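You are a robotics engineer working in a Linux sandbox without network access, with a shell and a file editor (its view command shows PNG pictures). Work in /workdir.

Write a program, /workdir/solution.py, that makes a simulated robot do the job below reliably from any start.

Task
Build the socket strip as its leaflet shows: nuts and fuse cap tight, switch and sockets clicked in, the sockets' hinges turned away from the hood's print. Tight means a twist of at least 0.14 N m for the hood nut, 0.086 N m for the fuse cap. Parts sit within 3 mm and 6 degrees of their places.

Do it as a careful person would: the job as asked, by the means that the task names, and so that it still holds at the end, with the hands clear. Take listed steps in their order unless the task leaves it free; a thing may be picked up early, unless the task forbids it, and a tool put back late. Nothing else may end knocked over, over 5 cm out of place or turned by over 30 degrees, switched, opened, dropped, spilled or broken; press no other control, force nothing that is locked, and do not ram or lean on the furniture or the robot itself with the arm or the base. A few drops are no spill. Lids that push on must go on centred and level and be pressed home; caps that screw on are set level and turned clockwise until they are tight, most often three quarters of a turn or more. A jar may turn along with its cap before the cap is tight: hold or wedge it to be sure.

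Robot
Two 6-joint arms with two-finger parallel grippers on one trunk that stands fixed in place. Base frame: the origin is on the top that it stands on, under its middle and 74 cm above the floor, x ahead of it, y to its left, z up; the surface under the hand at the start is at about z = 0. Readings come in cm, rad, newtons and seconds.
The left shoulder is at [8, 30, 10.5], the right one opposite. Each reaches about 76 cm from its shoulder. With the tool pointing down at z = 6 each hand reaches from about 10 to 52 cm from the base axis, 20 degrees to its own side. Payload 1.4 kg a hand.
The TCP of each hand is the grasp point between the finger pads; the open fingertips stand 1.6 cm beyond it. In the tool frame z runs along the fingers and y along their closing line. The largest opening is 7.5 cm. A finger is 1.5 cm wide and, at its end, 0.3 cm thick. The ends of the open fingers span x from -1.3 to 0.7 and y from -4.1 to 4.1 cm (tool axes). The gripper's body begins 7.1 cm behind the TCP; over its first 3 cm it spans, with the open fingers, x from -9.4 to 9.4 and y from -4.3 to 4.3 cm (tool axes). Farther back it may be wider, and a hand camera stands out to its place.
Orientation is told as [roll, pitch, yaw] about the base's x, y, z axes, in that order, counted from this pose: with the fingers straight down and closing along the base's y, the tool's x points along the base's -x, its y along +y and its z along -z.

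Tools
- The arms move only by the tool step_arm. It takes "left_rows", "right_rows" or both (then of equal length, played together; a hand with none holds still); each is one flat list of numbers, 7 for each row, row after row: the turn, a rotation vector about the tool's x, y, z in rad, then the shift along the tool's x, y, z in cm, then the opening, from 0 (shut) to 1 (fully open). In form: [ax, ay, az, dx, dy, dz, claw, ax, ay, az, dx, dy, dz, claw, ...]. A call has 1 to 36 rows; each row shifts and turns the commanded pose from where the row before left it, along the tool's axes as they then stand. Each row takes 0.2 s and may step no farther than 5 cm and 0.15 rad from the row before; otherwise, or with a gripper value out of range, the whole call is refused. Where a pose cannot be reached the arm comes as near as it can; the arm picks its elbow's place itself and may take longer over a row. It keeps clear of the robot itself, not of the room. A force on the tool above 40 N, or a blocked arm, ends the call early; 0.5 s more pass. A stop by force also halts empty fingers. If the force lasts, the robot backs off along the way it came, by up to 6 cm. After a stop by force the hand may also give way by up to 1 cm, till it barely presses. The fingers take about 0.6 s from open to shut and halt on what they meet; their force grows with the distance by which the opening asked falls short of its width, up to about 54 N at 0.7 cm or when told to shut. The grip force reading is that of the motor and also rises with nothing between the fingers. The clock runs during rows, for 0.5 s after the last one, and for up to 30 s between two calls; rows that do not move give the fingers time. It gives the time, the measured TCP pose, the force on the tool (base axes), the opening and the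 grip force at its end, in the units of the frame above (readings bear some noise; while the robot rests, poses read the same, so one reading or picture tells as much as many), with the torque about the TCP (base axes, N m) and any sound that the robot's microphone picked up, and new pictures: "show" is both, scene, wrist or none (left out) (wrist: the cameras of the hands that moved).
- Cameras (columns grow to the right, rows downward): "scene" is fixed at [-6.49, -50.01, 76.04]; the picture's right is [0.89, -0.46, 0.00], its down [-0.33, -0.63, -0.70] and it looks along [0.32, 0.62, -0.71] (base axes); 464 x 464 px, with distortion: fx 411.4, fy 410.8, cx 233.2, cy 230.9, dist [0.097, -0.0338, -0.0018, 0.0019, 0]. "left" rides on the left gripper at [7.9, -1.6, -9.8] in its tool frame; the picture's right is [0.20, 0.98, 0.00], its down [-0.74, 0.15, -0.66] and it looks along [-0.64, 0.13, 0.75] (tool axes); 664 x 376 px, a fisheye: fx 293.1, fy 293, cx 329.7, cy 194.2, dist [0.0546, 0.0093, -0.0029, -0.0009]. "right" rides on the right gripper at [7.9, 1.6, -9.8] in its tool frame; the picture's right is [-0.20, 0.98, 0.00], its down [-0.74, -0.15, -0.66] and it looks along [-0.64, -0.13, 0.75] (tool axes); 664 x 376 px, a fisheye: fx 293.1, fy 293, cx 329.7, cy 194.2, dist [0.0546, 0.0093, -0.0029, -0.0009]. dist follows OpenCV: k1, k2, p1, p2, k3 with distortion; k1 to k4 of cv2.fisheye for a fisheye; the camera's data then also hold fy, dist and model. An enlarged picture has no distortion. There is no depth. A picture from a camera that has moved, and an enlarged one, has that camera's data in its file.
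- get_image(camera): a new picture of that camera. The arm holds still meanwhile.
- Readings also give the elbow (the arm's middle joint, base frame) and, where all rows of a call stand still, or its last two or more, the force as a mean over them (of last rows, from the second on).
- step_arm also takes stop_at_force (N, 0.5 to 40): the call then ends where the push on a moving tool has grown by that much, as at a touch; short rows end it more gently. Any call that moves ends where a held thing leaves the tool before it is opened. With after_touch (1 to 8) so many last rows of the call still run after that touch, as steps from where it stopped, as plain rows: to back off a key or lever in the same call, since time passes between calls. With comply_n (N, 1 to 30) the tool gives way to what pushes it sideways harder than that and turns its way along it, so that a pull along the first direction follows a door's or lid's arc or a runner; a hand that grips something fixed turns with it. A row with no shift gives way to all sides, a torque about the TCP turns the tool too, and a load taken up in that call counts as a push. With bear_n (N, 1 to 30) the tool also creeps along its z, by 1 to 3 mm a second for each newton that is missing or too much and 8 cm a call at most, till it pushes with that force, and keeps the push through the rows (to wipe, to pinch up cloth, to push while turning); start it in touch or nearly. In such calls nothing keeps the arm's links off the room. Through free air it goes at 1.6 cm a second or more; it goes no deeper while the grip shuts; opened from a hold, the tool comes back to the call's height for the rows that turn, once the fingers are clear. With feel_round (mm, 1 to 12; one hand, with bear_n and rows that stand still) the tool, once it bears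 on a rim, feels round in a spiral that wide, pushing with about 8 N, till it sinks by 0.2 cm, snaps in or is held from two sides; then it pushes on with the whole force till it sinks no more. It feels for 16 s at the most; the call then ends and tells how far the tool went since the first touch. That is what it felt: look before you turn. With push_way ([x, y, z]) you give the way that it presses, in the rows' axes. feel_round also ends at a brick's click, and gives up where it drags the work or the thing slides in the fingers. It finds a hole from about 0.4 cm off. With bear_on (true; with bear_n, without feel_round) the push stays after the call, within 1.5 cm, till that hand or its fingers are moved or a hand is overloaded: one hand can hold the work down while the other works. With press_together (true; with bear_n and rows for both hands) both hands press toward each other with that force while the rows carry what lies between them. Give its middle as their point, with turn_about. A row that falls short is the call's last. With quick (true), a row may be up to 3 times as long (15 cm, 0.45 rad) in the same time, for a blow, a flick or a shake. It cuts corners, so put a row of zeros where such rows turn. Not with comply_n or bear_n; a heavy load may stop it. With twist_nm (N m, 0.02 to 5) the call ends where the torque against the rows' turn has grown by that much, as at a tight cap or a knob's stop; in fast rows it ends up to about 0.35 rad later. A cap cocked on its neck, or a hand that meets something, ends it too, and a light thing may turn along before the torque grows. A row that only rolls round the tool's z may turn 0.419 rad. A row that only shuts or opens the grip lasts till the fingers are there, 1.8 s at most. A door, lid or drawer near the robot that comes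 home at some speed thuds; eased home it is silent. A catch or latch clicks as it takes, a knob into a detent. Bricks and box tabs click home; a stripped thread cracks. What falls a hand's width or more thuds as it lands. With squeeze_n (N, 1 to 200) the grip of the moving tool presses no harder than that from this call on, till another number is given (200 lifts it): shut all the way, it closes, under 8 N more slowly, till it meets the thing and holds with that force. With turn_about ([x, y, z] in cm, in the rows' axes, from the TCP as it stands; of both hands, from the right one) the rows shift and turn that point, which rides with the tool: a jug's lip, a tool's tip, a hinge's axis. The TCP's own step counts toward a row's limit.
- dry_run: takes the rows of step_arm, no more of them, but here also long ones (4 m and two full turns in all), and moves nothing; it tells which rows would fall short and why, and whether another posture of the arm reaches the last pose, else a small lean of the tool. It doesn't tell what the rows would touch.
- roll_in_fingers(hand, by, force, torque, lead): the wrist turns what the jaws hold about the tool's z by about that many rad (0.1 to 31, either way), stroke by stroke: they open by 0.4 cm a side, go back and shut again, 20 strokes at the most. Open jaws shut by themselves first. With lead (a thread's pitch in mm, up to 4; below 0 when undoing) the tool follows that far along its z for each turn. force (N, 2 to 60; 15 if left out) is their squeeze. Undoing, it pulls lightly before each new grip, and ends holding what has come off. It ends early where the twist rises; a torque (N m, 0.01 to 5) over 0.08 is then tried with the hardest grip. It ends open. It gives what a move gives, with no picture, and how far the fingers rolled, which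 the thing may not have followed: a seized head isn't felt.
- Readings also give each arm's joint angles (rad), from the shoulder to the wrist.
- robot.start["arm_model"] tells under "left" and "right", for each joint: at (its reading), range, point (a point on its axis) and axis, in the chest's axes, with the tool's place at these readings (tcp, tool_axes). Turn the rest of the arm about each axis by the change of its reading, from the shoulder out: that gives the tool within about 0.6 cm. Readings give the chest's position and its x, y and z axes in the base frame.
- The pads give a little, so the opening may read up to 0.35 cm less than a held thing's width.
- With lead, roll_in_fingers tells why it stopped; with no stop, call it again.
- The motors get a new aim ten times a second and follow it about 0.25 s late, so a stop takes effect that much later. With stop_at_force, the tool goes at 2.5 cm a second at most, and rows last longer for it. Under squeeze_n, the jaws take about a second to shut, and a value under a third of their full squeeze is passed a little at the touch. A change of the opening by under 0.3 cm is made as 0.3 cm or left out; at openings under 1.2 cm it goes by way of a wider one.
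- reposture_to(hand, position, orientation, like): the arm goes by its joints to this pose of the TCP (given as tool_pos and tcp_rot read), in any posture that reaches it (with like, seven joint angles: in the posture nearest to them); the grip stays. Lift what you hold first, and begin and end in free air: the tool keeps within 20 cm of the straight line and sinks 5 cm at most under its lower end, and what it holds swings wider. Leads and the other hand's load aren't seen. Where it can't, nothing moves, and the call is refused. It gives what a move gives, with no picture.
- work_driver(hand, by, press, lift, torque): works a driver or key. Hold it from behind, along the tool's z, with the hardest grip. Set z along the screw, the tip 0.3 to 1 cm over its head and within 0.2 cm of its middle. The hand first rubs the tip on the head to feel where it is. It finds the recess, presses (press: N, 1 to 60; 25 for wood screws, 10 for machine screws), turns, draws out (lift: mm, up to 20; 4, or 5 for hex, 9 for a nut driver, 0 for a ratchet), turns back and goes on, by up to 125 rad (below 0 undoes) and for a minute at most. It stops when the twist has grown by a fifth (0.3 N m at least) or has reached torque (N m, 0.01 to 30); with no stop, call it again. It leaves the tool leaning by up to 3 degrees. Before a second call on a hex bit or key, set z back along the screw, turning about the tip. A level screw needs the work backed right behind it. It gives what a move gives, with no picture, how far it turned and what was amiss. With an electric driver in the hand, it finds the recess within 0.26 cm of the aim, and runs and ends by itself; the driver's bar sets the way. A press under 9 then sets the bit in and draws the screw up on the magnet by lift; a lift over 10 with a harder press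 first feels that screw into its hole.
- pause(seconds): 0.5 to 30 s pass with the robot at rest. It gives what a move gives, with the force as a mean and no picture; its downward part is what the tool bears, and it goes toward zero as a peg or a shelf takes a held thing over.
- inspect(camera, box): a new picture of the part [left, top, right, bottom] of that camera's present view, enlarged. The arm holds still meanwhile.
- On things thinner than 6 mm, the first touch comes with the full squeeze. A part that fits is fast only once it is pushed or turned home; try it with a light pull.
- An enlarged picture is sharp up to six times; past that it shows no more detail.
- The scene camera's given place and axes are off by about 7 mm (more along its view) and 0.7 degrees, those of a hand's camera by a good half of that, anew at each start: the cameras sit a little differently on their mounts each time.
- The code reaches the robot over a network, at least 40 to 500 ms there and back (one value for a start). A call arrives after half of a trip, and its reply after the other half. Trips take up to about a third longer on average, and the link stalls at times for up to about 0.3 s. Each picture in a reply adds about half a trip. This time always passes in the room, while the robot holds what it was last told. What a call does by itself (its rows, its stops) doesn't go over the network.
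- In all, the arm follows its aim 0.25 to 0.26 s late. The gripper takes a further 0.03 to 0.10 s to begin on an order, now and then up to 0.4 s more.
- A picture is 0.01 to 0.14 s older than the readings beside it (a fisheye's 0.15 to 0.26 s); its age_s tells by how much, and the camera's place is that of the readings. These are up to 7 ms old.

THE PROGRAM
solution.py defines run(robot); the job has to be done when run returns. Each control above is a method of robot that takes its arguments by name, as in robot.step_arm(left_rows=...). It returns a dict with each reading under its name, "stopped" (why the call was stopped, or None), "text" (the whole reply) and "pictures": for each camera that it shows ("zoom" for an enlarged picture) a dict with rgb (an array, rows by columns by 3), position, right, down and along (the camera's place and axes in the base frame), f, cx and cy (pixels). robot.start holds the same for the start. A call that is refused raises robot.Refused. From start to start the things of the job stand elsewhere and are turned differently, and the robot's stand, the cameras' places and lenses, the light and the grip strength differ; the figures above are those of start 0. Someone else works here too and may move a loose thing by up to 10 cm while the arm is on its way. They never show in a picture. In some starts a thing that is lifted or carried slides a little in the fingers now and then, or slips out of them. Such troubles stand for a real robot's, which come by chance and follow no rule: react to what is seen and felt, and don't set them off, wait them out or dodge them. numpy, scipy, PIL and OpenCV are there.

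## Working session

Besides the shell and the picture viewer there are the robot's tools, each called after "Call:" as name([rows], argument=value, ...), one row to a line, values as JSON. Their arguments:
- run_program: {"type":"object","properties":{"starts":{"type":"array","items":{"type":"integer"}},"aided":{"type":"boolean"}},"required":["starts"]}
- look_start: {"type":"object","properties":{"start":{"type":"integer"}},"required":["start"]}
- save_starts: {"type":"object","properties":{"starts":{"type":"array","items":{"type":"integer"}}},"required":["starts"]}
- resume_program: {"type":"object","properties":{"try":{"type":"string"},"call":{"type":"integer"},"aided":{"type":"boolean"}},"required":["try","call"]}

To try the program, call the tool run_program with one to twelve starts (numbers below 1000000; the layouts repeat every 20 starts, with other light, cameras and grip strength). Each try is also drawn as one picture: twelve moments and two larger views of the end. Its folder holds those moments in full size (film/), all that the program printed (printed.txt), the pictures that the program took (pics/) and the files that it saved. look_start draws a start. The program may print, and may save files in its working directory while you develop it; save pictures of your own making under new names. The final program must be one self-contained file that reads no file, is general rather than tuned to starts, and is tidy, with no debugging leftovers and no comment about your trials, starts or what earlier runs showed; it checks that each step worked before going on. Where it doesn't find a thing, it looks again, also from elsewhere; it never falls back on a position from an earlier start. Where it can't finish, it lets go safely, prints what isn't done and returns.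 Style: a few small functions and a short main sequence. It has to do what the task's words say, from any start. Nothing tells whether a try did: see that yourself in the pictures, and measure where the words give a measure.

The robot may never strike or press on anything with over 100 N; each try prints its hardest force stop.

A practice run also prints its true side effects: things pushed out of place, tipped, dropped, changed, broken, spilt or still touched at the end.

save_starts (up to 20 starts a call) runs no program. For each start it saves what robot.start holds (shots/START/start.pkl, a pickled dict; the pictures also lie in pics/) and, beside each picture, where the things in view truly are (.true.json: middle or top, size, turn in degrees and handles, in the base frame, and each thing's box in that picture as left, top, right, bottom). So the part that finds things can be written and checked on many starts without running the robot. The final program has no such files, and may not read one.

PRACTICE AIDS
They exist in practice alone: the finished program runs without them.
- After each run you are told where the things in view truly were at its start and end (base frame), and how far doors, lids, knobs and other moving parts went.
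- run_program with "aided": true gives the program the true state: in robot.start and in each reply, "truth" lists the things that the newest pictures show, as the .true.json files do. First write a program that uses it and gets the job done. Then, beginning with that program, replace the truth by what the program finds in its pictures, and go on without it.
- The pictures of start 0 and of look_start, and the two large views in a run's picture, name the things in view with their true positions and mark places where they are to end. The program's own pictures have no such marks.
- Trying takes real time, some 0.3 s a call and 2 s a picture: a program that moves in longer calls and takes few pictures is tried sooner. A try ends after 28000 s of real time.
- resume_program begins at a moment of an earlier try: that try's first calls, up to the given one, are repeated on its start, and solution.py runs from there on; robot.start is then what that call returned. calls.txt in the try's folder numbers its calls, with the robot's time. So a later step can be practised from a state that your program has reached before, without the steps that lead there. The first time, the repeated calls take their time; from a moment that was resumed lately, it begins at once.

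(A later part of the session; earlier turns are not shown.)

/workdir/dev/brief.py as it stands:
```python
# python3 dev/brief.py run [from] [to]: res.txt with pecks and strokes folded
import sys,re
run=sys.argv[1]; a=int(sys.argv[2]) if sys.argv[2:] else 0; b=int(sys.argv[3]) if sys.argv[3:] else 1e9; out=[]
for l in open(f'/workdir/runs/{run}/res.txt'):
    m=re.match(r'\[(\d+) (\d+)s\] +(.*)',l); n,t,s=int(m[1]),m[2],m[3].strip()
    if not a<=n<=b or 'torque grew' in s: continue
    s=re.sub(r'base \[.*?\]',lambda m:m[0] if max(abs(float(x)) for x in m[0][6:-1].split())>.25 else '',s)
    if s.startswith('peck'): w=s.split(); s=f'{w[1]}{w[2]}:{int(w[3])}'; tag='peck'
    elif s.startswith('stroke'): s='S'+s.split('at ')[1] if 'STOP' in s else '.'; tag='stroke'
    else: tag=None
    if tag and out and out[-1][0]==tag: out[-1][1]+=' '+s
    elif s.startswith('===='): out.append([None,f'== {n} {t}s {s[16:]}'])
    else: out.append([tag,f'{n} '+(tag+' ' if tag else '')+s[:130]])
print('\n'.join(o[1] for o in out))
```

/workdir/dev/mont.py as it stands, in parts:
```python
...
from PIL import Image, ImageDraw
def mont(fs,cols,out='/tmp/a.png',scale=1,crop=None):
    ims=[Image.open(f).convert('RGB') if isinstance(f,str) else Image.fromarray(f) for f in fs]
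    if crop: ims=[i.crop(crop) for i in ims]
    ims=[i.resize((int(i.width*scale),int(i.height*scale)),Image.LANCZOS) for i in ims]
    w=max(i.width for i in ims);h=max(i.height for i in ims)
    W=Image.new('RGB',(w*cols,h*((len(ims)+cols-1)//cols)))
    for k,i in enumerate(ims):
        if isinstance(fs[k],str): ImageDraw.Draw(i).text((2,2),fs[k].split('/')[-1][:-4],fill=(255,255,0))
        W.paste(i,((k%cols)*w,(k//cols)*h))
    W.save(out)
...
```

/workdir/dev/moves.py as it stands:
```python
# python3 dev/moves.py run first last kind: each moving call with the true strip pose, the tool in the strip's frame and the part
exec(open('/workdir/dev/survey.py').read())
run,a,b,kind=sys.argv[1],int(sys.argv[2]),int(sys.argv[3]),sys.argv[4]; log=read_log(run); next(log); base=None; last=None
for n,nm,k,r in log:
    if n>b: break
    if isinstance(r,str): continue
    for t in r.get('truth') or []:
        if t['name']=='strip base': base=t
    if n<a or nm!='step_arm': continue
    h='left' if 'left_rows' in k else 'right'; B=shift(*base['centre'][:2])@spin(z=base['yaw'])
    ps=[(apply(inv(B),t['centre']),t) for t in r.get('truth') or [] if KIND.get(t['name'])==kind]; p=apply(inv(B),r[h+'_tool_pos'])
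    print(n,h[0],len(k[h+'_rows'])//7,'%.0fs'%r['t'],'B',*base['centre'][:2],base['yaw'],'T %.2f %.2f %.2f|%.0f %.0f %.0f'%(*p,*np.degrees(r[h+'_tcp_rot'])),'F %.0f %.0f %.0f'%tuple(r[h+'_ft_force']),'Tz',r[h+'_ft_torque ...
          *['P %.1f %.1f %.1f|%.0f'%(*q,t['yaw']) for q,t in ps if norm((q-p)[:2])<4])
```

Call:
run_program(starts=[202,203,206,209,210,211,213,214,215,216,217,218], aided=true)

```text
start 202: the program ran to its end; ended at 1029 s after 439 calls; force stops 0; side effects: none; picture: runs/040_start202/film.png
truly, at the start (base frame, cm): strip base middle [33.5, 14.6, 2.9], turned -96.0 degrees; brown bus bar middle [28.9, 36.3, 0.7], turned 4.0 degrees; green bus bar middle [46.1, 42.7, 0.7], turned -178.0 degrees; blue bus bar middle [29.8, 33.2, 0.7], turned -3.0 degrees; terminal block middle [22.3, 23.5, 0.8], turned 75.0 degrees; strip gland middle [19.9, 18.0, 1.2], turned -22.0 degrees; strip hood middle [46.6, 12.4, 1.9], turned 81.0 degrees; cartridge fuse middle [50.7, 34.8, 2.0], turned -88.0 degrees; hood nut middle [52.9, -10.6, 0.6], turned 116.0 degrees; hood nut middle [40.6, -12.9, 0.6], turned -101.0 degrees; snap-in socket middle [14.8, -6.8, 1.8], turned -42.0 degrees; snap-in socket middle [12.1, 3.0, 1.8], turned -52.0 degrees; snap-in socket middle [34.5, -11.7, 1.8], turned 22.0 degrees; rocker switch middle [21.1, 10.8, 1.4], turned 124.0 degrees; fuse cap middle [24.8, -17.0, 0.8], turned 140.0 degrees; rail nut middle [40.3, -30.5, 0.9], turned -90.0 degrees
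truly, at the end (base frame, cm): strip base middle [33.4, 14.5, 2.9], turned -92.0 degrees; brown bus bar middle [31.3, 10.3, 1.0], turned -92.0 degrees; green bus bar middle [33.3, 10.3, 1.0], turned 88.0 degrees; blue bus bar middle [35.3, 10.2, 1.0], turned -92.0 degrees; terminal block middle [33.6, 20.7, 1.1], turned -92.0 degrees; strip gland middle [33.9, 30.9, 1.5], turned 178.0 degrees; strip hood middle [33.4, 14.5, 2.2], turned -92.0 degrees; cartridge fuse middle [33.3, 22.8, 0.6], turned 96.0 degrees; hood nut middle [33.8, 27.5, 4.7], turned 150.0 degrees; hood nut middle [33.0, 0.5, 4.7], turned 81.0 degrees; snap-in socket middle [14.8, -6.8, 1.8], turned -42.0 degrees; snap-in socket middle [12.1, 3.0, 1.8], turned -52.0 degrees; snap-in socket middle [34.5, -11.7, 1.8], turned 22.0 degrees; rocker switch middle [21.1, 10.8, 1.4], turned 124.0 degrees; fuse cap middle [24.8, -17.0, 0.8], turned 140.0 degrees; mounting rail middle [29.8, -37.0, 0.4], turned 0.0 degrees
truly, parts that move: socket lid turns from 0 (shut) to 115 (open) degrees: -0 at the start, -0 to -0 on the way, -0 at the end
fuse: the fuse is not to be seen at its seat
fuse: no hand can take the fuse
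fuse: no hand can take the fuse
fuse: no hand can take the fuse
fuse: no hand can take the fuse
Stopped: the fuse could not be fitted. Not fitted: fuse, cap, switch, socket, socket, socket

start 203: the program ran to its end; ended at 1700 s after 628 calls; force stops 0; side effects: none; picture: runs/040_start203/film.png
truly, at the start (base frame, cm): strip base middle [33.1, 19.3, 2.9], turned -86.0 degrees; brown bus bar middle [18.1, 44.5, 0.7], turned -2.0 degrees; green bus bar middle [17.8, 38.0, 0.7], turned 174.0 degrees; blue bus bar middle [39.7, 39.6, 0.7], turned 174.0 degrees; strip gland middle [48.9, 45.3, 1.2], turned 42.0 degrees; strip hood middle [45.4, 18.4, 1.9], turned -78.0 degrees; cartridge fuse middle [31.7, 45.0, 2.0], turned -99.0 degrees; hood nut middle [16.0, 21.2, 0.6], turned 15.0 degrees; hood nut middle [33.1, -2.4, 0.6], turned 57.0 degrees; snap-in socket middle [18.3, 9.2, 1.8], turned -19.0 degrees; snap-in socket middle [23.8, -5.3, 1.8], turned -88.0 degrees; snap-in socket middle [50.8, -7.2, 1.8], turned -151.0 degrees; rocker switch middle [22.7, 19.9, 1.4], turned -73.0 degrees; fuse cap middle [10.0, -0.8, 0.8], turned -109.0 degrees; rail nut middle [40.3, -20.5, 0.9], turned -90.0 degrees; cover nut middle [46.3, -23.5, 0.7], turned -90.0 degrees
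truly, at the end (base frame, cm): strip base middle [32.6, 19.1, 2.9], turned -84.0 degrees; brown bus bar middle [31.0, 14.7, 1.0], turned -84.0 degrees; green bus bar middle [33.0, 14.9, 1.0], turned 96.0 degrees; blue bus bar middle [35.0, 15.1, 1.0], turned 96.0 degrees; strip gland middle [30.8, 35.4, 1.5], turned -173.0 degrees; strip hood middle [32.6, 19.1, 2.2], turned -84.0 degrees; cartridge fuse middle [31.6, 28.4, 4.0], turned -116.0 degrees; hood nut middle [31.2, 32.0, 4.7], turned 74.0 degrees; hood nut middle [34.1, 5.2, 4.7], turned -122.0 degrees; snap-in socket middle [33.1, 14.9, 3.5], turned -84.0 degrees; snap-in socket middle [33.7, 9.4, 3.5], turned -84.0 degrees; snap-in socket middle [32.6, 20.5, 3.5], turned -84.0 degrees; rocker switch middle [32.0, 25.3, 3.8], turned -84.0 degrees; fuse cap middle [31.6, 28.5, 5.1], turned -176.0 degrees; socket lid middle [32.4, 20.5, 5.2], turned to -0.0 degrees (shut 0.0, open 115.0); mounting rail middle [29.8, -27.0, 0.4], turned 0.0 degrees
truly, parts that move: socket lid turns from 0 (shut) to 115 (open) degrees: -0 at the start, -0 to -0 on the way, -0 at the end; socket lid turns from 0 (shut) to 115 (open) degrees: -0 at the start, -0 to -0 on the way, -0 at the end; socket lid turns from 0 (shut) to 115 (open) degrees: -0 at the start, -0 to -0 on the way, -0 at the end; socket lid turns from 0 (shut) to 115 (open) degrees: -0 at the start, -0 to -0 on the way, -0 at the end; socket lid turns from 0 (shut) to 115 (open) degrees: -0 at the start, -0 to -0 on the way, -0 at the end; socket lid turns from 0 (shut) to 115 (open) degrees: -0 at the start, -0 to -0 on the way, -0 at the end; socket lid turns from 0 (shut) to 115 (open) degrees: -0 at the start, -0 to -0 on the way, -0 at the end; socket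 lid turns from 0 (shut) to 115 (open) degrees: -0 at the start, -0 to -0 on the way, -0 at the end
gland: the left hand does not get to its grip
The socket strip is built.

start 206: the program ran to its end; ended at 1535 s after 608 calls; force stops 0; side effects: none; picture: runs/040_start206/film.png
truly, at the start (base frame, cm): strip base middle [31.9, 11.2, 2.9], turned -87.0 degrees; brown bus bar middle [28.0, 37.7, 0.7], turned -1.0 degrees; green bus bar middle [39.0, 40.6, 0.7], turned 88.0 degrees; blue bus bar middle [29.3, 32.2, 0.7], turned 14.0 degrees; terminal block middle [15.5, 35.4, 0.8], turned -38.0 degrees; strip gland middle [21.9, 5.5, 1.2], turned -63.0 degrees; strip hood middle [44.0, 9.6, 1.9], turned -87.0 degrees; cartridge fuse middle [52.5, 27.8, 2.0], turned -108.0 degrees; hood nut middle [19.7, 11.4, 0.6], turned -116.0 degrees; hood nut middle [15.7, 7.1, 0.6], turned -82.0 degrees; snap-in socket middle [23.2, -12.1, 1.8], turned 94.0 degrees; snap-in socket middle [14.9, -15.2, 1.8], turned 106.0 degrees; snap-in socket middle [39.4, -12.9, 1.8], turned 83.0 degrees; rocker switch middle [21.2, 24.5, 1.4], turned -131.0 degrees; fuse cap middle [21.0, -3.8, 0.8], turned 26.0 degrees; rail nut middle [40.3, -30.5, 0.9], turned -90.0 degrees
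truly, at the end (base frame, cm): strip base middle [32.9, 12.6, 2.9], turned -82.0 degrees; brown bus bar middle [31.4, 8.2, 1.0], turned -82.0 degrees; green bus bar middle [33.4, 8.4, 1.0], turned -82.0 degrees; blue bus bar middle [35.4, 8.7, 1.0], turned -82.0 degrees; strip hood middle [32.9, 12.6, 2.2], turned -82.0 degrees; cartridge fuse middle [31.6, 22.0, 4.0], turned 93.0 degrees; hood nut middle [34.7, -1.3, 4.7], turned 32.0 degrees; hood nut middle [31.1, 25.5, 4.7], turned -56.0 degrees; snap-in socket middle [34.3, 2.9, 3.5], turned -83.0 degrees; snap-in socket middle [33.5, 8.5, 3.5], turned -83.0 degrees; snap-in socket middle [32.8, 14.0, 3.5], turned -83.0 degrees; rocker switch middle [32.0, 18.8, 3.8], turned -82.0 degrees; fuse cap middle [31.6, 21.9, 5.1], turned -126.0 degrees; mounting rail middle [29.8, -37.0, 0.4], turned 0.0 degrees; slide-in gland middle [33.0, -30.5, 1.2], turned -90.0 degrees; earth bar middle [26.3, -27.5, 1.1], turned -90.0 degrees
truly, parts that move: socket lid turns from 0 (shut) to 115 (open) degrees: -0 at the start, -0 to 1.4 on the way, -0 at the end
block: the arm was stopped on its way
The socket strip is built.

start 209: the program ran to its end; ended at 890 s after 483 calls; force stops 0; side effects: none; picture: runs/040_start209/film.png
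truly, at the start (base frame, cm): strip base middle [33.6, 31.6, 2.9], turned -95.0 degrees; brown bus bar middle [35.7, 61.9, 0.7], turned 108.0 degrees; green bus bar middle [13.2, 49.1, 0.7], turned 81.0 degrees; blue bus bar middle [30.2, 52.0, 0.7], turned 4.0 degrees; terminal block middle [12.1, 37.2, 0.8], turned -1.0 degrees; strip gland middle [45.7, 59.7, 1.2], turned 39.0 degrees; strip hood middle [46.5, 26.1, 1.9], turned -97.0 degrees; cartridge fuse middle [43.6, 49.7, 2.0], turned -78.0 degrees; hood nut middle [22.6, 42.3, 0.6], turned -72.0 degrees; hood nut middle [12.0, 23.0, 0.6], turned 19.0 degrees; snap-in socket middle [13.6, 5.9, 1.8], turned -166.0 degrees; snap-in socket middle [22.6, 6.3, 1.8], turned -55.0 degrees; snap-in socket middle [22.0, 33.0, 1.8], turned 90.0 degrees; rocker switch middle [18.5, 24.5, 1.4], turned 132.0 degrees; fuse cap middle [33.0, 9.0, 0.8], turned -81.0 degrees; breaker box cover middle [45.2, -34.0, 3.8], turned -90.0 degrees
truly, at the end (base frame, cm): strip base middle [33.4, 30.7, 2.9], turned -93.0 degrees; brown bus bar middle [31.1, 26.6, 1.0], turned -93.0 degrees; green bus bar middle [33.1, 26.5, 1.0], turned 86.0 degrees; blue bus bar middle [35.1, 26.4, 1.0], turned 87.0 degrees; terminal block middle [33.8, 36.9, 1.1], turned -93.0 degrees; strip gland middle [34.4, 47.1, 1.5], turned 176.0 degrees; strip hood middle [33.4, 30.7, 2.2], turned -93.0 degrees; cartridge fuse middle [43.6, 49.7, 2.0], turned -78.0 degrees; hood nut middle [34.1, 43.7, 4.7], turned 160.0 degrees; hood nut middle [12.0, 23.0, 0.6], turned 19.0 degrees; snap-in socket middle [13.6, 5.9, 1.8], turned -166.0 degrees; snap-in socket middle [22.6, 6.3, 1.8], turned -55.0 degrees; snap-in socket middle [22.0, 33.0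, 1.8], turned 90.0 degrees; rocker switch middle [18.5, 24.5, 1.4], turned 132.0 degrees; fuse cap middle [33.0, 9.0, 0.8], turned -81.0 degrees; socket lid middle [22.2, 33.0, 3.5], turned to -0.0 degrees (shut 0.0, open 115.0)
truly, parts that move: socket lid turns from 0 (shut) to 115 (open) degrees: -0 at the start, -0 to -0 on the way, -0 at the end
nut: the left hand does not get to its grip
nut: no hand can take the nut
nut: no hand can take the nut
nut: no hand can take the nut
nut: no hand can take the nut
Stopped: the nut could not be fitted. Not fitted: nut, fuse, cap, switch, socket, socket, socket

start 210: the program ran to its end; ended at 1612 s after 612 calls; force stops 0; side effects: none; picture: runs/040_start210/film.png
truly, at the start (base frame, cm): strip base middle [31.8, 11.5, 2.9], turned -90.0 degrees; brown bus bar middle [22.2, 35.4, 0.7], turned 2.0 degrees; green bus bar middle [26.5, 39.8, 0.7], turned 0.0 degrees; blue bus bar middle [31.5, 30.3, 0.7], turned -4.0 degrees; terminal block middle [15.9, 8.3, 0.8], turned 13.0 degrees; strip gland middle [46.2, 30.1, 1.2], turned 177.0 degrees; strip hood middle [46.5, 6.4, 1.9], turned -98.0 degrees; cartridge fuse middle [52.3, 28.5, 2.0], turned -102.0 degrees; hood nut middle [24.3, -21.0, 0.6], turned -102.0 degrees; hood nut middle [20.0, 12.9, 0.6], turned 169.0 degrees; snap-in socket middle [15.5, -11.8, 1.8], turned 33.0 degrees; snap-in socket middle [34.9, -18.0, 1.8], turned -109.0 degrees; snap-in socket middle [23.1, 3.7, 1.8], turned 105.0 degrees; rocker switch middle [21.0, 23.7, 1.4], turned -112.0 degrees; fuse cap middle [24.6, 11.0, 0.8], turned 64.0 degrees; rail nut middle [40.3, -30.5, 0.9], turned -90.0 degrees
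truly, at the end (base frame, cm): strip base middle [31.0, 11.0, 2.9], turned -87.0 degrees; brown bus bar middle [29.2, 6.7, 1.0], turned -87.0 degrees; green bus bar middle [31.2, 6.9, 1.0], turned -87.0 degrees; blue bus bar middle [33.2, 6.9, 1.0], turned -87.0 degrees; strip gland middle [30.2, 27.4, 1.5], turned -177.0 degrees; strip hood middle [31.0, 11.0, 2.2], turned -87.0 degrees; cartridge fuse middle [30.6, 20.4, 4.0], turned 30.0 degrees; hood nut middle [31.7, -3.0, 4.7], turned 81.0 degrees; hood nut middle [30.4, 24.0, 4.7], turned 54.0 degrees; snap-in socket middle [31.0, 12.4, 3.5], turned -87.0 degrees; snap-in socket middle [31.6, 1.2, 3.5], turned -87.0 degrees; snap-in socket middle [31.3, 6.8, 3.5], turned -88.0 degrees; rocker switch middle [30.7, 17.2, 3.8], turned -87.0 degrees; fuse cap middle [30.6, 20.4, 5.1], turned 50.0 degrees; mounting rail middle [29.8, -37.0, 0.4], turned 0.0 degrees; slide-in gland middle [33.0, -30.5, 1.2], turned -90.0 degrees
truly, parts that move: socket lid turns from 0 (shut) to 115 (open) degrees: -0 at the start, -0 to 1.1 on the way, -0 at the end
The socket strip is built.

start 211: the program ran to its end; ended at 1658 s after 661 calls; force stops 0; side effects: none; picture: runs/040_start211/film.png
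truly, at the start (base frame, cm): strip base middle [31.8, 11.5, 2.9], turned -90.0 degrees; brown bus bar middle [29.4, 43.8, 0.7], turned -180.0 degrees; green bus bar middle [25.4, 38.7, 0.7], turned -175.0 degrees; blue bus bar middle [15.0, 23.5, 0.7], turned 111.0 degrees; terminal block middle [35.2, 32.8, 0.8], turned 133.0 degrees; strip gland middle [48.3, 41.1, 1.2], turned 104.0 degrees; strip hood middle [43.3, 11.5, 1.9], turned -90.0 degrees; cartridge fuse middle [43.3, 34.0, 2.0], turned -90.0 degrees; hood nut middle [52.2, -4.7, 0.6], turned 167.0 degrees; hood nut middle [46.8, -7.2, 0.6], turned 80.0 degrees; snap-in socket middle [13.4, -8.0, 1.8], turned -177.0 degrees; snap-in socket middle [17.0, -15.7, 1.8], turned -119.0 degrees; snap-in socket middle [40.1, -17.2, 1.8], turned 152.0 degrees; rocker switch middle [50.5, 9.5, 1.4], turned 123.0 degrees; fuse cap middle [24.4, -4.2, 0.8], turned 126.0 degrees; rail nut middle [40.3, -30.5, 0.9], turned -90.0 degrees
truly, at the end (base frame, cm): strip base middle [32.1, 11.4, 2.9], turned -84.0 degrees; brown bus bar middle [30.5, 7.0, 1.0], turned 96.0 degrees; green bus bar middle [32.4, 7.3, 1.0], turned 96.0 degrees; blue bus bar middle [34.4, 7.4, 1.0], turned 96.0 degrees; terminal block middle [31.4, 17.6, 1.1], turned 96.0 degrees; strip gland middle [30.4, 27.7, 1.5], turned -174.0 degrees; strip hood middle [32.1, 11.4, 2.2], turned -84.0 degrees; cartridge fuse middle [31.1, 20.8, 4.0], turned 94.0 degrees; hood nut middle [33.5, -2.5, 4.7], turned 18.0 degrees; hood nut middle [30.7, 24.3, 4.7], turned 140.0 degrees; snap-in socket middle [17.0, -15.7, 1.8], turned -119.0 degrees; snap-in socket middle [40.1, -17.2, 1.8], turned 152.0 degrees; rocker switch middle [31.4, 17.6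, 3.8], turned -85.0 degrees; fuse cap middle [31.1, 20.8, 5.1], turned -29.0 degrees; mounting rail middle [29.8, -37.0, 0.4], turned 0.0 degrees; slide-in gland middle [33.0, -30.5, 1.2], turned -90.0 degrees
truly, parts that move: socket lid turns from 0 (shut) to 115 (open) degrees: -0 at the start, -0 to -0 on the way, -0 at the end
switch: the left fingers missed their grip
switch: the left fingers missed their grip
switch: it found no way there; nothing moved
switch: the left hand does not get to its grip
switch: the left hand does not get to its grip
Stopped: the switch could not be fitted. Not fitted: switch, socket, socket, socket

start 213: the program ran to its end; ended at 607 s after 369 calls; force stops 0; side effects: none; picture: runs/040_start213/film.png
truly, at the start (base frame, cm): strip base middle [32.9, 29.7, 2.9], turned -87.0 degrees; brown bus bar middle [31.2, 60.1, 0.7], turned -178.0 degrees; green bus bar middle [12.8, 49.8, 0.7], turned -121.0 degrees; blue bus bar middle [52.3, 49.4, 0.7], turned 98.0 degrees; terminal block middle [29.6, 50.0, 0.8], turned 175.0 degrees; strip gland middle [15.6, 25.3, 1.2], turned -63.0 degrees; strip hood middle [42.8, 30.2, 1.9], turned -88.0 degrees; cartridge fuse middle [44.2, 52.6, 2.0], turned -119.0 degrees; hood nut middle [15.1, 30.9, 0.6], turned -69.0 degrees; hood nut middle [51.9, 25.8, 0.6], turned 173.0 degrees; snap-in socket middle [23.0, 13.9, 1.8], turned 80.0 degrees; snap-in socket middle [34.9, 7.9, 1.8], turned -78.0 degrees; snap-in socket middle [46.2, 6.0, 1.8], turned -148.0 degrees; rocker switch middle [23.3, 44.0, 1.4], turned -31.0 degrees; fuse cap middle [22.8, 38.2, 0.8], turned 143.0 degrees; breaker box cover middle [45.2, -34.0, 3.8], turned -90.0 degrees
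truly, at the end (base frame, cm): strip base middle [32.3, 31.6, 2.9], turned -86.0 degrees; brown bus bar middle [30.6, 27.2, 1.0], turned 94.0 degrees; green bus bar middle [32.6, 27.4, 1.0], turned 94.0 degrees; blue bus bar middle [34.6, 27.5, 1.0], turned 94.0 degrees; terminal block middle [31.8, 37.8, 1.1], turned 94.0 degrees; strip gland middle [31.1, 48.0, 1.5], turned -176.0 degrees; strip hood middle [32.3, 31.6, 2.5], turned -86.0 degrees; cartridge fuse middle [44.2, 52.6, 2.0], turned -119.0 degrees; hood nut middle [15.1, 30.9, 0.6], turned -69.0 degrees; hood nut middle [51.9, 25.8, 0.6], turned 173.0 degrees; snap-in socket middle [23.0, 13.9, 1.8], turned 80.0 degrees; snap-in socket middle [34.9, 7.9, 1.8], turned -78.0 degrees; snap-in socket middle [46.2, 6.0, 1.8], turned -148.0 degrees; rocker switch middle [23.3, 44.0, 1.4], turned -31.0 degrees; fuse cap middle [22.8, 38.2, 0.8], turned 143.0 degrees; breaker box base middle [27.9, -34.0, 4.0], turned -90.0 degrees
truly, parts that move: socket lid turns from 0 (shut) to 115 (open) degrees: -0 at the start, -0 to -0 on the way, -0 at the end
gland: the arm was stopped on its way
nut: no hand can take the nut
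nut: no hand can take the nut
nut: no hand can take the nut
nut: no hand can take the nut
nut: no hand can take the nut
Stopped: the nut could not be fitted. Not fitted: nut, nut, fuse, cap, switch, socket, socket, socket

start 214: the program ran to its end; ended at 1608 s after 657 calls; force stops 0; side effects: none; picture: runs/040_start214/film.png
truly, at the start (base frame, cm): strip base middle [32.6, 12.3, 2.9], turned -88.0 degrees; brown bus bar middle [20.3, 36.8, 0.7], turned 17.0 degrees; green bus bar middle [18.5, 7.3, 0.7], turned -104.0 degrees; blue bus bar middle [29.7, 31.1, 0.7], turned -5.0 degrees; terminal block middle [25.3, 14.7, 0.8], turned 161.0 degrees; strip gland middle [35.1, 36.7, 1.2], turned -4.0 degrees; strip hood middle [44.7, 11.4, 1.9], turned -86.0 degrees; cartridge fuse middle [42.3, 36.0, 2.0], turned -86.0 degrees; hood nut middle [12.7, 2.8, 0.6], turned -46.0 degrees; hood nut middle [52.5, 4.3, 0.6], turned -86.0 degrees; snap-in socket middle [24.8, -19.6, 1.8], turned 174.0 degrees; snap-in socket middle [29.3, -11.8, 1.8], turned -110.0 degrees; snap-in socket middle [43.5, -16.5, 1.8], turned 129.0 degrees; rocker switch middle [13.1, 12.3, 1.4], turned -85.0 degrees; fuse cap middle [24.4, 25.6, 0.8], turned -55.0 degrees; rail nut middle [40.3, -30.5, 0.9], turned -90.0 degrees
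truly, at the end (base frame, cm): strip base middle [32.9, 12.2, 2.9], turned -83.0 degrees; brown bus bar middle [31.5, 7.8, 1.0], turned 97.0 degrees; blue bus bar middle [35.5, 8.3, 1.0], turned -83.0 degrees; terminal block middle [32.2, 18.3, 1.1], turned 97.0 degrees; strip gland middle [30.9, 28.4, 1.5], turned -173.0 degrees; strip hood middle [32.9, 12.2, 2.2], turned -83.0 degrees; cartridge fuse middle [31.7, 21.5, 4.0], turned 95.0 degrees; hood nut middle [31.3, 25.1, 4.7], turned 44.0 degrees; hood nut middle [34.7, -1.7, 4.7], turned -16.0 degrees; snap-in socket middle [33.6, 8.0, 3.5], turned -83.0 degrees; snap-in socket middle [34.3, 2.5, 3.5], turned -83.0 degrees; rocker switch middle [32.2, 18.3, 3.8], turned -83.0 degrees; fuse cap middle [31.8, 21.5, 5.1], turned 91.0 degrees; mounting rail middle [29.8, -37.0, 0.4], turned 0.0 degrees; slide-in gland middle [33.0, -30.5, 1.2], turned -90.0 degrees; earth bar middle [26.3, -27.5, 1.1], turned -90.0 degrees
truly, parts that move: socket lid turns from 0 (shut) to 115 (open) degrees: -0 at the start, -0 to 1.8 on the way, -0 at the end
The socket strip is built.

start 215: the program ran to its end; ended at 163 s after 240 calls; force stops 0; side effects: none; picture: runs/040_start215/film.png
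truly, at the start (base frame, cm): strip base middle [31.2, 21.4, 2.9], turned -78.0 degrees; brown bus bar middle [12.5, 42.4, 0.7], turned 102.0 degrees; green bus bar middle [36.1, 49.5, 0.7], turned 12.0 degrees; blue bus bar middle [25.4, 42.8, 0.7], turned 175.0 degrees; terminal block middle [18.0, 14.3, 0.8], turned -124.0 degrees; strip gland middle [50.8, 42.0, 1.2], turned 177.0 degrees; strip hood middle [45.7, 18.1, 1.9], turned -101.0 degrees; cartridge fuse middle [42.5, 43.2, 2.0], turned -60.0 degrees; hood nut middle [44.0, -1.9, 0.6], turned 110.0 degrees; hood nut middle [21.1, 8.6, 0.6], turned 43.0 degrees; snap-in socket middle [13.2, 2.6, 1.8], turned -22.0 degrees; snap-in socket middle [22.6, 0.7, 1.8], turned 88.0 degrees; snap-in socket middle [36.9, -3.0, 1.8], turned -94.0 degrees; rocker switch middle [25.1, -7.0, 1.4], turned -20.0 degrees; fuse cap middle [29.4, 0.0, 0.8], turned -30.0 degrees; rail nut middle [40.3, -20.5, 0.9], turned -90.0 degrees
truly, at the end (base frame, cm): strip base middle [31.2, 21.4, 2.9], turned -78.0 degrees; brown bus bar middle [12.5, 42.4, 0.7], turned 102.0 degrees; green bus bar middle [36.1, 49.5, 0.7], turned 12.0 degrees; blue bus bar middle [25.4, 42.8, 0.7], turned 175.0 degrees; terminal block middle [18.0, 14.3, 0.8], turned -124.0 degrees; strip gland middle [50.8, 42.0, 1.2], turned 177.0 degrees; strip hood middle [45.7, 18.1, 1.9], turned -101.0 degrees; cartridge fuse middle [42.5, 43.2, 2.0], turned -60.0 degrees; hood nut middle [44.0, -1.9, 0.6], turned 110.0 degrees; hood nut middle [21.1, 8.6, 0.6], turned 43.0 degrees; snap-in socket middle [13.2, 2.6, 1.8], turned -22.0 degrees; snap-in socket middle [22.6, 0.7, 1.8], turned 88.0 degrees; snap-in socket middle [36.9, -3.0, 1.8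], turned -94.0 degrees; rocker switch middle [25.1, -7.0, 1.4], turned -20.0 degrees; fuse cap middle [29.4, 0.0, 0.8], turned -30.0 degrees; mounting rail middle [29.8, -27.0, 0.4], turned 0.0 degrees
truly, parts that move: socket lid turns from 0 (shut) to 115 (open) degrees: -0 at the start, -0 to -0 on the way, -0 at the end
brown bar: no hand can take the brown bar
brown bar: no hand can take the brown bar
brown bar: no hand can take the brown bar
brown bar: no hand can take the brown bar
brown bar: no hand can take the brown bar
Stopped: the brown bar could not be fitted. Not fitted: brown bar, green bar, blue bar, gland, block, hood, nut, nut, fuse, cap, switch, socket, socket, socket

start 216: the program ran to its end; ended at 1546 s after 646 calls; force stops 0; side effects: none; picture: runs/040_start216/film.png
truly, at the start (base frame, cm): strip base middle [30.7, 11.8, 2.9], turned -91.0 degrees; brown bus bar middle [21.5, 33.3, 0.7], turned -21.0 degrees; green bus bar middle [40.8, 38.2, 0.7], turned -176.0 degrees; blue bus bar middle [39.0, 41.1, 0.7], turned -3.0 degrees; terminal block middle [52.5, 7.6, 0.8], turned 120.0 degrees; strip gland middle [23.4, 22.8, 1.2], turned -38.0 degrees; strip hood middle [43.1, 12.5, 1.9], turned -100.0 degrees; cartridge fuse middle [43.1, 33.7, 2.0], turned -97.0 degrees; hood nut middle [9.9, 15.8, 0.6], turned 95.0 degrees; hood nut middle [14.7, 4.3, 0.6], turned -54.0 degrees; snap-in socket middle [22.0, 6.9, 1.8], turned -106.0 degrees; snap-in socket middle [26.2, -14.2, 1.8], turned -3.0 degrees; snap-in socket middle [36.1, -16.0, 1.8], turned -74.0 degrees; rocker switch middle [23.6, -6.8, 1.4], turned -40.0 degrees; fuse cap middle [44.0, -15.5, 0.8], turned -16.0 degrees; rail nut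 middle [40.3, -30.5, 0.9], turned -90.0 degrees
truly, at the end (base frame, cm): strip base middle [30.1, 11.9, 2.9], turned -90.0 degrees; brown bus bar middle [28.1, 7.6, 1.0], turned -90.0 degrees; green bus bar middle [30.1, 7.6, 1.0], turned 90.0 degrees; blue bus bar middle [32.1, 7.6, 1.0], turned -90.0 degrees; terminal block middle [30.0, 18.0, 1.1], turned -90.0 degrees; strip gland middle [30.0, 28.2, 1.5], turned -180.0 degrees; strip hood middle [30.1, 11.9, 2.2], turned -90.0 degrees; cartridge fuse middle [30.0, 21.2, 4.0], turned -153.0 degrees; hood nut middle [30.2, -2.1, 4.7], turned -23.0 degrees; hood nut middle [30.0, 24.9, 4.7], turned 11.0 degrees; snap-in socket middle [30.2, 2.1, 3.5], turned -90.0 degrees; snap-in socket middle [30.1, 13.3, 3.5], turned -90.0 degrees; snap-in socket middle [30.2, 7.7, 3.5], turned -90.0 degrees; rocker switch middle [30.0, 18.1, 3.8], turned -89.0 degrees; fuse cap middle [30.0, 21.3, 5.1], turned 151.0 degrees; mounting rail middle [29.8, -37.0, 0.4], turned 0.0 degrees
truly, parts that move: socket lid turns from 0 (shut) to 115 (open) degrees: -0 at the start, -0 to 1.8 on the way, -0 at the end
The socket strip is built.

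start 217: the program ran to its end; ended at 1647 s after 600 calls; force stops 0; side effects: none; picture: runs/040_start217/film.png
truly, at the start (base frame, cm): strip base middle [34.3, 21.5, 2.9], turned -90.0 degrees; brown bus bar middle [30.4, 45.0, 0.7], turned -10.0 degrees; green bus bar middle [31.1, 49.4, 0.7], turned 0.0 degrees; blue bus bar middle [18.5, 35.7, 0.7], turned -106.0 degrees; terminal block middle [25.4, 15.2, 0.8], turned 86.0 degrees; strip gland middle [22.8, 22.4, 1.2], turned 14.0 degrees; strip hood middle [46.4, 16.3, 1.9], turned 85.0 degrees; cartridge fuse middle [43.1, 38.2, 2.0], turned -67.0 degrees; hood nut middle [17.5, 5.5, 0.6], turned -31.0 degrees; hood nut middle [19.1, 14.0, 0.6], turned -126.0 degrees; snap-in socket middle [35.2, -6.7, 1.8], turned -94.0 degrees; snap-in socket middle [26.5, 0.3, 1.8], turned 164.0 degrees; snap-in socket middle [48.7, -8.6, 1.8], turned -112.0 degrees; rocker switch middle [25.0, 32.5, 1.4], turned -129.0 degrees; fuse cap middle [16.6, -5.9, 0.8], turned 87.0 degrees; rail nut middle [40.3, -20.5, 0.9], turned -90.0 degrees
truly, at the end (base frame, cm): strip base middle [33.3, 21.4, 2.9], turned -85.0 degrees; brown bus bar middle [31.6, 17.1, 1.0], turned -85.0 degrees; green bus bar middle [33.7, 17.2, 1.0], turned -85.0 degrees; blue bus bar middle [35.7, 17.4, 1.0], turned 95.0 degrees; terminal block middle [32.7, 27.6, 1.1], turned -85.0 degrees; strip gland middle [31.9, 37.8, 1.5], turned -175.0 degrees; strip hood middle [33.2, 21.4, 2.2], turned -85.0 degrees; cartridge fuse middle [32.5, 30.8, 4.0], turned 92.0 degrees; hood nut middle [34.4, 7.5, 4.7], turned -35.0 degrees; snap-in socket middle [33.7, 17.2, 3.5], turned -85.0 degrees; snap-in socket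 middle [34.2, 11.7, 3.5], turned -85.0 degrees; snap-in socket middle [33.2, 22.8, 3.5], turned -85.0 degrees; rocker switch middle [32.7, 27.6, 3.8], turned -86.0 degrees; socket lid middle [33.0, 22.8, 5.2], turned to -0.0 degrees (shut 0.0, open 115.0); mounting rail middle [29.8, -27.0, 0.4], turned 0.0 degrees; breaker box base middle [27.9, -44.0, 4.0], turned -90.0 degrees
truly, parts that move: socket lid turns from 0 (shut) to 115 (open) degrees: -0 at the start, -0 to 1.9 on the way, -0 at the end
The socket strip is built.

start 218: the program ran to its end; ended at 1582 s after 637 calls; force stops 0; side effects: none; picture: runs/040_start218/film.png
truly, at the start (base frame, cm): strip base middle [31.8, 11.5, 2.9], turned -90.0 degrees; brown bus bar middle [29.2, 33.2, 0.7], turned 179.0 degrees; green bus bar middle [21.7, 37.8, 0.7], turned 174.0 degrees; blue bus bar middle [14.2, 16.8, 0.7], turned -80.0 degrees; terminal block middle [23.7, 13.4, 0.8], turned 111.0 degrees; strip gland middle [14.5, -1.4, 1.2], turned -133.0 degrees; strip hood middle [46.7, 9.9, 1.9], turned -86.0 degrees; cartridge fuse middle [46.8, 35.1, 2.0], turned -65.0 degrees; hood nut middle [47.3, -21.0, 0.6], turned -104.0 degrees; hood nut middle [18.4, -7.6, 0.6], turned 87.0 degrees; snap-in socket middle [26.5, -16.5, 1.8], turned -31.0 degrees; snap-in socket middle [38.8, -13.9, 1.8], turned 29.0 degrees; snap-in socket middle [52.1, -14.5, 1.8], turned -176.0 degrees; rocker switch middle [8.4, -1.5, 1.4], turned 158.0 degrees; fuse cap middle [20.1, -1.3, 0.8], turned -61.0 degrees; rail nut middle [40.3, -30.5, 0.9], turned -90.0 degrees
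truly, at the end (base frame, cm): strip base middle [31.6, 11.5, 2.9], turned -85.0 degrees; brown bus bar middle [29.9, 7.1, 1.0], turned 95.0 degrees; green bus bar middle [31.9, 7.3, 1.0], turned 95.0 degrees; terminal block middle [31.0, 17.7, 1.1], turned 95.0 degrees; strip hood middle [31.6, 11.5, 2.2], turned -85.0 degrees; cartridge fuse middle [30.7, 20.9, 4.0], turned 94.0 degrees; hood nut middle [32.8, -2.5, 4.7], turned -68.0 degrees; hood nut middle [30.4, 24.4, 4.7], turned 120.0 degrees; snap-in socket middle [32.0, 7.3, 3.5], turned -85.0 degrees; snap-in socket middle [32.5, 1.8, 3.5], turned -85.0 degrees; snap-in socket middle [31.5, 12.9, 3.5], turned -85.0 degrees; rocker switch middle [31.0, 17.7, 3.8], turned -86.0 degrees; fuse cap middle [30.7, 20.9, 5.1], turned 111.0 degrees; mounting rail middle [29.8, -37.0, 0.4], turned 0.0 degrees; slide-in gland middle [33.0, -30.5, 1.2], turned -90.0 degrees; earth bar middle [26.3, -27.5, 1.1], turned -90.0 degrees
truly, parts that move: socket lid turns from 0 (shut) to 115 (open) degrees: -0 at the start, -0 to 1.5 on the way, -0 at the end
The socket strip is built.
```

```bash
cd /workdir && export OMP_NUM_THREADS=1; python3 dev/brief.py 040_start202 | awk '/^==/{on=($4=="fuse")} on' | head -20;  n=$(grep "CHECKPOINT fuse" runs/040_start202/res.txt | sed 's/\[\([0-9]*\).*/\1/'); python3 dev/moves.py 040_start202 $n $((n+24)) fuse | cut -c1-160; grep "fit " runs/040_start202/trace.txt | awk -v n=$n '{k=substr($1,2)+0} k>=n && k<n+24'
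```

```text
== 406 967s fuse
410 pick fuse (49.8 35.0 0.4|2) left cost 3.0 yaw 0 tilt 10 lean 0 to (33.7 24.2 5.0|-2)
416 grip off (+80 -3 +36|-8.2 +0.8 +0.5) w 0.5
418 sight (-180 +80 +165|+1.2 +6.7 -2.1) base [ 0.8 -0.4] w 0.49
419 peck -5-5:179
423 FAILURE the fuse is not to be seen at its seat
423 SEARCH strip
429 place strip (33.4 15.1 0.0|-91)
429 FAILURE no hand can take the fuse
429 SEARCH strip
432 place strip (33.3 15.1 0.0|-91)
432 FAILURE no hand can take the fuse
432 SEARCH strip
435 place strip (33.4 15.1 0.0|-91)
435 FAILURE no hand can take the fuse
435 SEARCH strip
438 place strip (33.4 15.1 0.0|-91)
438 FAILURE no hand can take the fuse
438 FAILURE the fuse could not be fitted
439 END cpu 98
406 r 7 967s B 33.0 14.6 -90.0 T 13.73 -0.44 8.11|-1 -1 101 F -6 -7 -2 Tz 0.0 w 3.37 
407 r 18 972s B 33.0 14.6 -90.0 T 49.54 -6.00 20.90|1 -31 -15 F 2 1 3 Tz -0.02 w 3.37 
409 l 12 975s B 33.0 14.6 -90.0 T -20.53 17.71 7.47|-1 -6 1 F 3 1 3 Tz 0.04 w 2.0  P -20.2 17.7 2.0|-88
411 l 2 976s B 33.0 14.6 -90.0 T -19.89 16.12 3.42|-1 -2 0 F 5 1 -0 Tz -0.06 w 2.0  P -20.2 17.7 2.0|-88
412 l 9 979s B 33.0 14.6 -90.0 T -19.81 16.45 3.62|-1 -3 0 F -2 -0 -0 Tz 0.01 w 2.0  P -20.2 17.7 2.0|-88
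413 l 1 981s B 33.0 14.6 -90.0 T -19.85 16.44 3.63|-1 -3 0 F 2 0 1 Tz -0.02 w 0.5  P -20.1 17.7 2.0|-88
414 l 7 983s B 33.0 14.6 -90.0 T -19.77 16.36 5.27|-1 -3 0 F -3 0 -1 Tz -0.04 w 0.5  P -20.1 17.5 3.6|-89
415 l 6 985s B 33.0 14.6 -90.0 T -19.82 16.61 10.14|-1 -6 0 F 5 -0 1 Tz -0.01 w 0.5  P -20.1 17.8 8.6|-89
417 l 9 987s B 33.0 14.6 -90.0 T -10.12 -1.34 8.45|10 -1 -6 F 1 1 -1 Tz -0.05 w 0.49  P -10.0 -1.2 5.7|-94
419 l 13 993s B 33.4 14.5 -92.0 T -9.42 -0.72 8.27|9 -8 -4 F 0 -0 -0 Tz -0.01 w 0.49  P -8.8 0.8 7.0|-91
420 l 1 994s B 33.4 14.5 -92.0 T -9.41 -0.73 8.28|9 -8 -4 F -1 0 0 Tz -0.03 w 0.49  P -8.8 0.8 7.0|-91
421 l 1 995s B 33.4 14.5 -92.0 T -9.43 -0.72 8.28|9 -8 -4 F 0 1 0 Tz -0.01 w 1.3  P -8.3 -0.4 0.6|96
422 l 9 997s B 33.4 14.5 -92.0 T -9.47 -0.92 10.34|9 -7 -4 F -1 1 -2 Tz -0.06 w 1.3  P -8.3 -0.4 0.6|96
425 l 27 1006s B 33.4 14.5 -92.0 T 0.24 -3.28 13.76|-5 12 -162 F 1 -1 1 Tz 0.0 w 7.51 
428 l 21 1012s B 33.4 14.5 -92.0 T -2.97 -4.94 18.13|1 -10 -22 F -3 -0 -4 Tz -0.03 w 7.51 
[410]   fit holder q=0.71 n=279 d=[-0.75 -0.14 -0.71] [1.3 0.8 0.2]
[410]   fit holder q=0.71 n=279 d=[-0.75 -0.14 -0.71] [1.3 0.8 0.2]
[410]   fit holder q=0.64 n=279 d=[-0.75 -0.17 -0.66] [ 0.1  0.2 -0.2]
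[416]   fit fuse q=0.07 n=124 d=[ 0.2  -0.04  0.06] [ 0.1  0.3 -0. ]
[416]   fit fuse q=0.28 n=93 d=[ 0.8  -0.03  0.34] [-8.2  0.8  0.5]
[418]   fit strip q=0.68 n=398 d=[0.38 1.32 1.33] [ 3.2 -0.4  1.6]
[418]   fit strip q=0.35 n=395 d=[0.37 1.29 1.24] [ 0.3 -0.1  1.9]
[418]   fit fuse q=0.20 n=67 d=[ 0.04 -0.03  0.05] [ 0.2  0.7 -0.1]
[423]   fit strip q=0.76 n=354 d=[-0.54 -1.34 -0.57] [-1.   0.5 -1.6]
[423]   fit strip q=0.66 n=356 d=[-0.52 -1.31 -0.55] [-0.5  0.1 -1.8]
[423]   fit fuse q=0.10 n=52 d=[-0.01  0.04  0.11] [-1.  -0.1 -0. ]
[423]   fit fuse q=0.09 n=55 d=[-0.02  0.02 -0.32] [-0.3 -0.5 -0. ]
```

```bash
cd /workdir && cat > dev/fits.py <<'E'
# python3 dev/fits.py run cols scale n n n : overlays side by side in /tmp/a.png
import cv2,numpy as np,sys
run,cols,sc,*ns=sys.argv[1:]; cols=int(cols); ims=[]
for n in ns:
    r=run
    if ':' in n: r,n=n.split(':'); r=run[:9]+r
    im=cv2.imread(f'/workdir/runs/{r}/fit{int(n):04d}.jpg'); im=cv2.resize(im,None,fx=float(sc),fy=float(sc),interpolation=cv2.INTER_AREA); cv2.putText(im,n,(4,18),0,.6,(0,255,255),2); ims.append(im)
ims+=[ims[0]*0]*(-len(ims)%cols)
cv2.imwrite('/tmp/a.png',np.vstack([np.hstack(ims[i:i+cols]) for i in range(0,len(ims),cols)]))
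E
python3 dev/fits.py 040_start202 2 0.8 410 416 418 423; python3 dev/brief.py 040_start202 | grep -vE "stroke|peck" | cut -c1-150 | head -80
```

```text
4 fingers left True (+2 +4 -60|-0.4 -0.0 -0.2)
6 fingers right True (+17 +49 -68|-0.3 -0.4 -0.2)
6 SEARCH base
12 place base (33.5 14.8 0.0|-98)
52 place base (33.5 14.9 0.0|-98)
52 workplace (54.7 11.3 0.0|0)
52 place hood (46.5 12.2 0.0|78)
52 place socket (14.5 -6.6 0.0|-45)
52 place socket (34.7 -11.8 0.0|20)
52 place socket (11.9 3.2 0.0|-53)
52 place switch (21.0 11.0 0.0|-57)
52 place block (22.3 23.7 0.0|75)
52 place cap (24.6 -17.0 0.0|-3)
52 place holder (50.5 35.4 0.0|2)
52 place brown bar (28.7 36.9 0.0|4)
52 place green bar (45.9 43.3 0.0|2)
52 place blue bar (29.6 33.7 0.0|177)
52 SEARCH gland
57 place gland (20.1 19.6 0.0|67)
57 SEARCH nut
62 place nut (52.9 -10.8 0.0|2)
62 SEARCH nut
66 place nut (41.4 -13.2 0.0|1)
66 workplace (54.7 11.5 0.0|0)
== 66 105s brown bar
70 pick brown bar (28.8 36.9 0.0|4) left cost 4.5 yaw 0 tilt 0 lean 0 to (31.1 10.8 0.9|-97)
74 grip off (+25 -1 -14|+0.6 -1.5 -0.1) w 0.5
76 sight (+13 -28 +137|-0.3 -0.3 -0.4)  w 0.5
86 bar (0, 0) (+2 -3 -3|-0.7 -0.0 +0.1) 
== 87 155s green bar
90 pick green bar (45.9 43.2 0.0|2) left cost 2.2 yaw 0 tilt 10 lean 0 to (39.0 38.9 0.0|0)
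95 grip off (+18 -2 -4|+0.2 -0.8 +0.0) w 0.49
103 pick green bar (39.0 38.9 0.0|-0) left cost 1.1 yaw 0 tilt 0 lean 0 to (33.1 10.7 0.9|-96)
108 grip off (+19 -2 +0|+0.5 -1.4 -0.1) w 0.49
110 sight (-15 -1 +144|-0.2 -0.3 +0.2)  w 0.49
120 bar (0, 0) (-1 -3 -4|-2.4 -0.1 -0.0) base [-0.1  0.4]
== 121 226s blue bar
124 pick blue bar (29.6 33.6 0.0|177) left cost 4.7 yaw 180 tilt 0 lean 0 to (35.0 10.8 0.9|84)
128 grip off (-52 +1 -29|-0.2 +1.9 -0.2) w 0.49
130 sight (+54 +31 +153|-0.0 +0.4 +0.6) base [ 0.1 -0.3] w 0.49
140 bar (0, 0) (-0 -8 -1|-3.9 +0.2 -0.0) 
== 141 276s gland
144 pick gland (20.3 19.4 0.0|68) left cost 0.8 yaw 0 tilt 0 lean 0 to (35.0 29.9 2.1|-96)
149 grip off (-13 -3 -6|+0.1 +1.2 -0.3) w 2.63
151 sight (+25 +9 +289|-0.5 -0.0 +0.3)  w 2.63
154 sight (-7 +1 +85|-0.7 +0.2 -0.6)  w 2.63
160 seating (+1 +7 -3|+0.8 -1.5 +0.5) 
== 160 319s block
163 pick block (22.3 23.5 0.0|75) left cost 0.9 yaw 180 tilt 0 lean 0 to (33.8 21.1 0.8|-95)
167 grip off (-19 -4 -17|-0.6 -0.1 -0.2) w 3.71
169 sight (+12 -15 +162|-0.3 +1.4 -0.5)  w 3.71
172 sight (-14 -5 -15|+0.1 -0.1 +0.1)  w 3.71
176 seating (-7 -2 -10|+0.7 +0.3 -0.4) 
== 176 351s hood
179 pick hood (46.6 12.4 0.0|80) left cost 2.0 yaw 0 tilt 0 lean 0 to (33.2 15.0 2.2|-95)
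184 grip off (+6 -2 -0|+0.2 +0.2 +0.3) w 5.98
186 sight (-32 -808 +590|-1.1 +0.6 +0.4)  w 5.98
== 199 407s nut
203 pick nut (52.7 -10.6 0.0|3) right cost 2.2 yaw 30 tilt 20 lean 0 to (25.0 -3.2 0.0|30)
209 grip off (+40 +19 -4|-0.1 +0.2 -0.1) w 2.05
218 pick nut (24.8 -3.6 0.0|27) left cost 1.2 yaw 180 tilt 0 lean 0 to (34.2 27.7 5.8|85)
224 grip off (+20 -2 +18|-0.2 +0.1 +0.0) w 2.0
226 sight (-41 +7 +235|+0.7 -0.1 -0.6) base [-0.   0.3] w 2.0
232 seating (-5 -3 +37|-0.0 -0.0 +0.1) 
257 seating (-3 -1 +21|+0.2 -0.5 +0.1) 
282 seating (-5 -2 -1|-0.3 -0.9 -0.1) 
297 seating (-6 -0 -10|-0.3 -0.8 +0.1) 
== 306 697s nut
310 pick nut (40.9 -13.1 0.0|1) right cost 1.1 yaw 300 tilt 0 lean 0 to (32.2 1.2 5.8|-154)
315 grip off (-5 -1 -8|+0.3 +0.5 -0.2) w 2.12
317 sight (+0 -10 +312|+1.3 +1.4 +0.1)  w 2.12
323 seating (+2 -5 +49|+0.9 +0.7 -0.0) 
348 seating (+4 +2 +20|+0.6 +0.1 +0.1) 
363 seating (+1 +1 +15|-0.3 -0.4 -0.1) 
376 seating (+2 +3 +3|+0.3 -0.3 -0.0) 
397 seating (+0 -4 -1|+0.8 -0.3 -0.1) 
== 406 967s fuse
410 pick fuse (49.8 35.0 0.4|2) left cost 3.0 yaw 0 tilt 10 lean 0 to (33.7 24.2 5.0|-2)
416 grip off (+80 -3 +36|-8.2 +0.8 +0.5) w 0.5
418 sight (-180 +80 +165|+1.2 +6.7 -2.1) base [ 0.8 -0.4] w 0.49
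```

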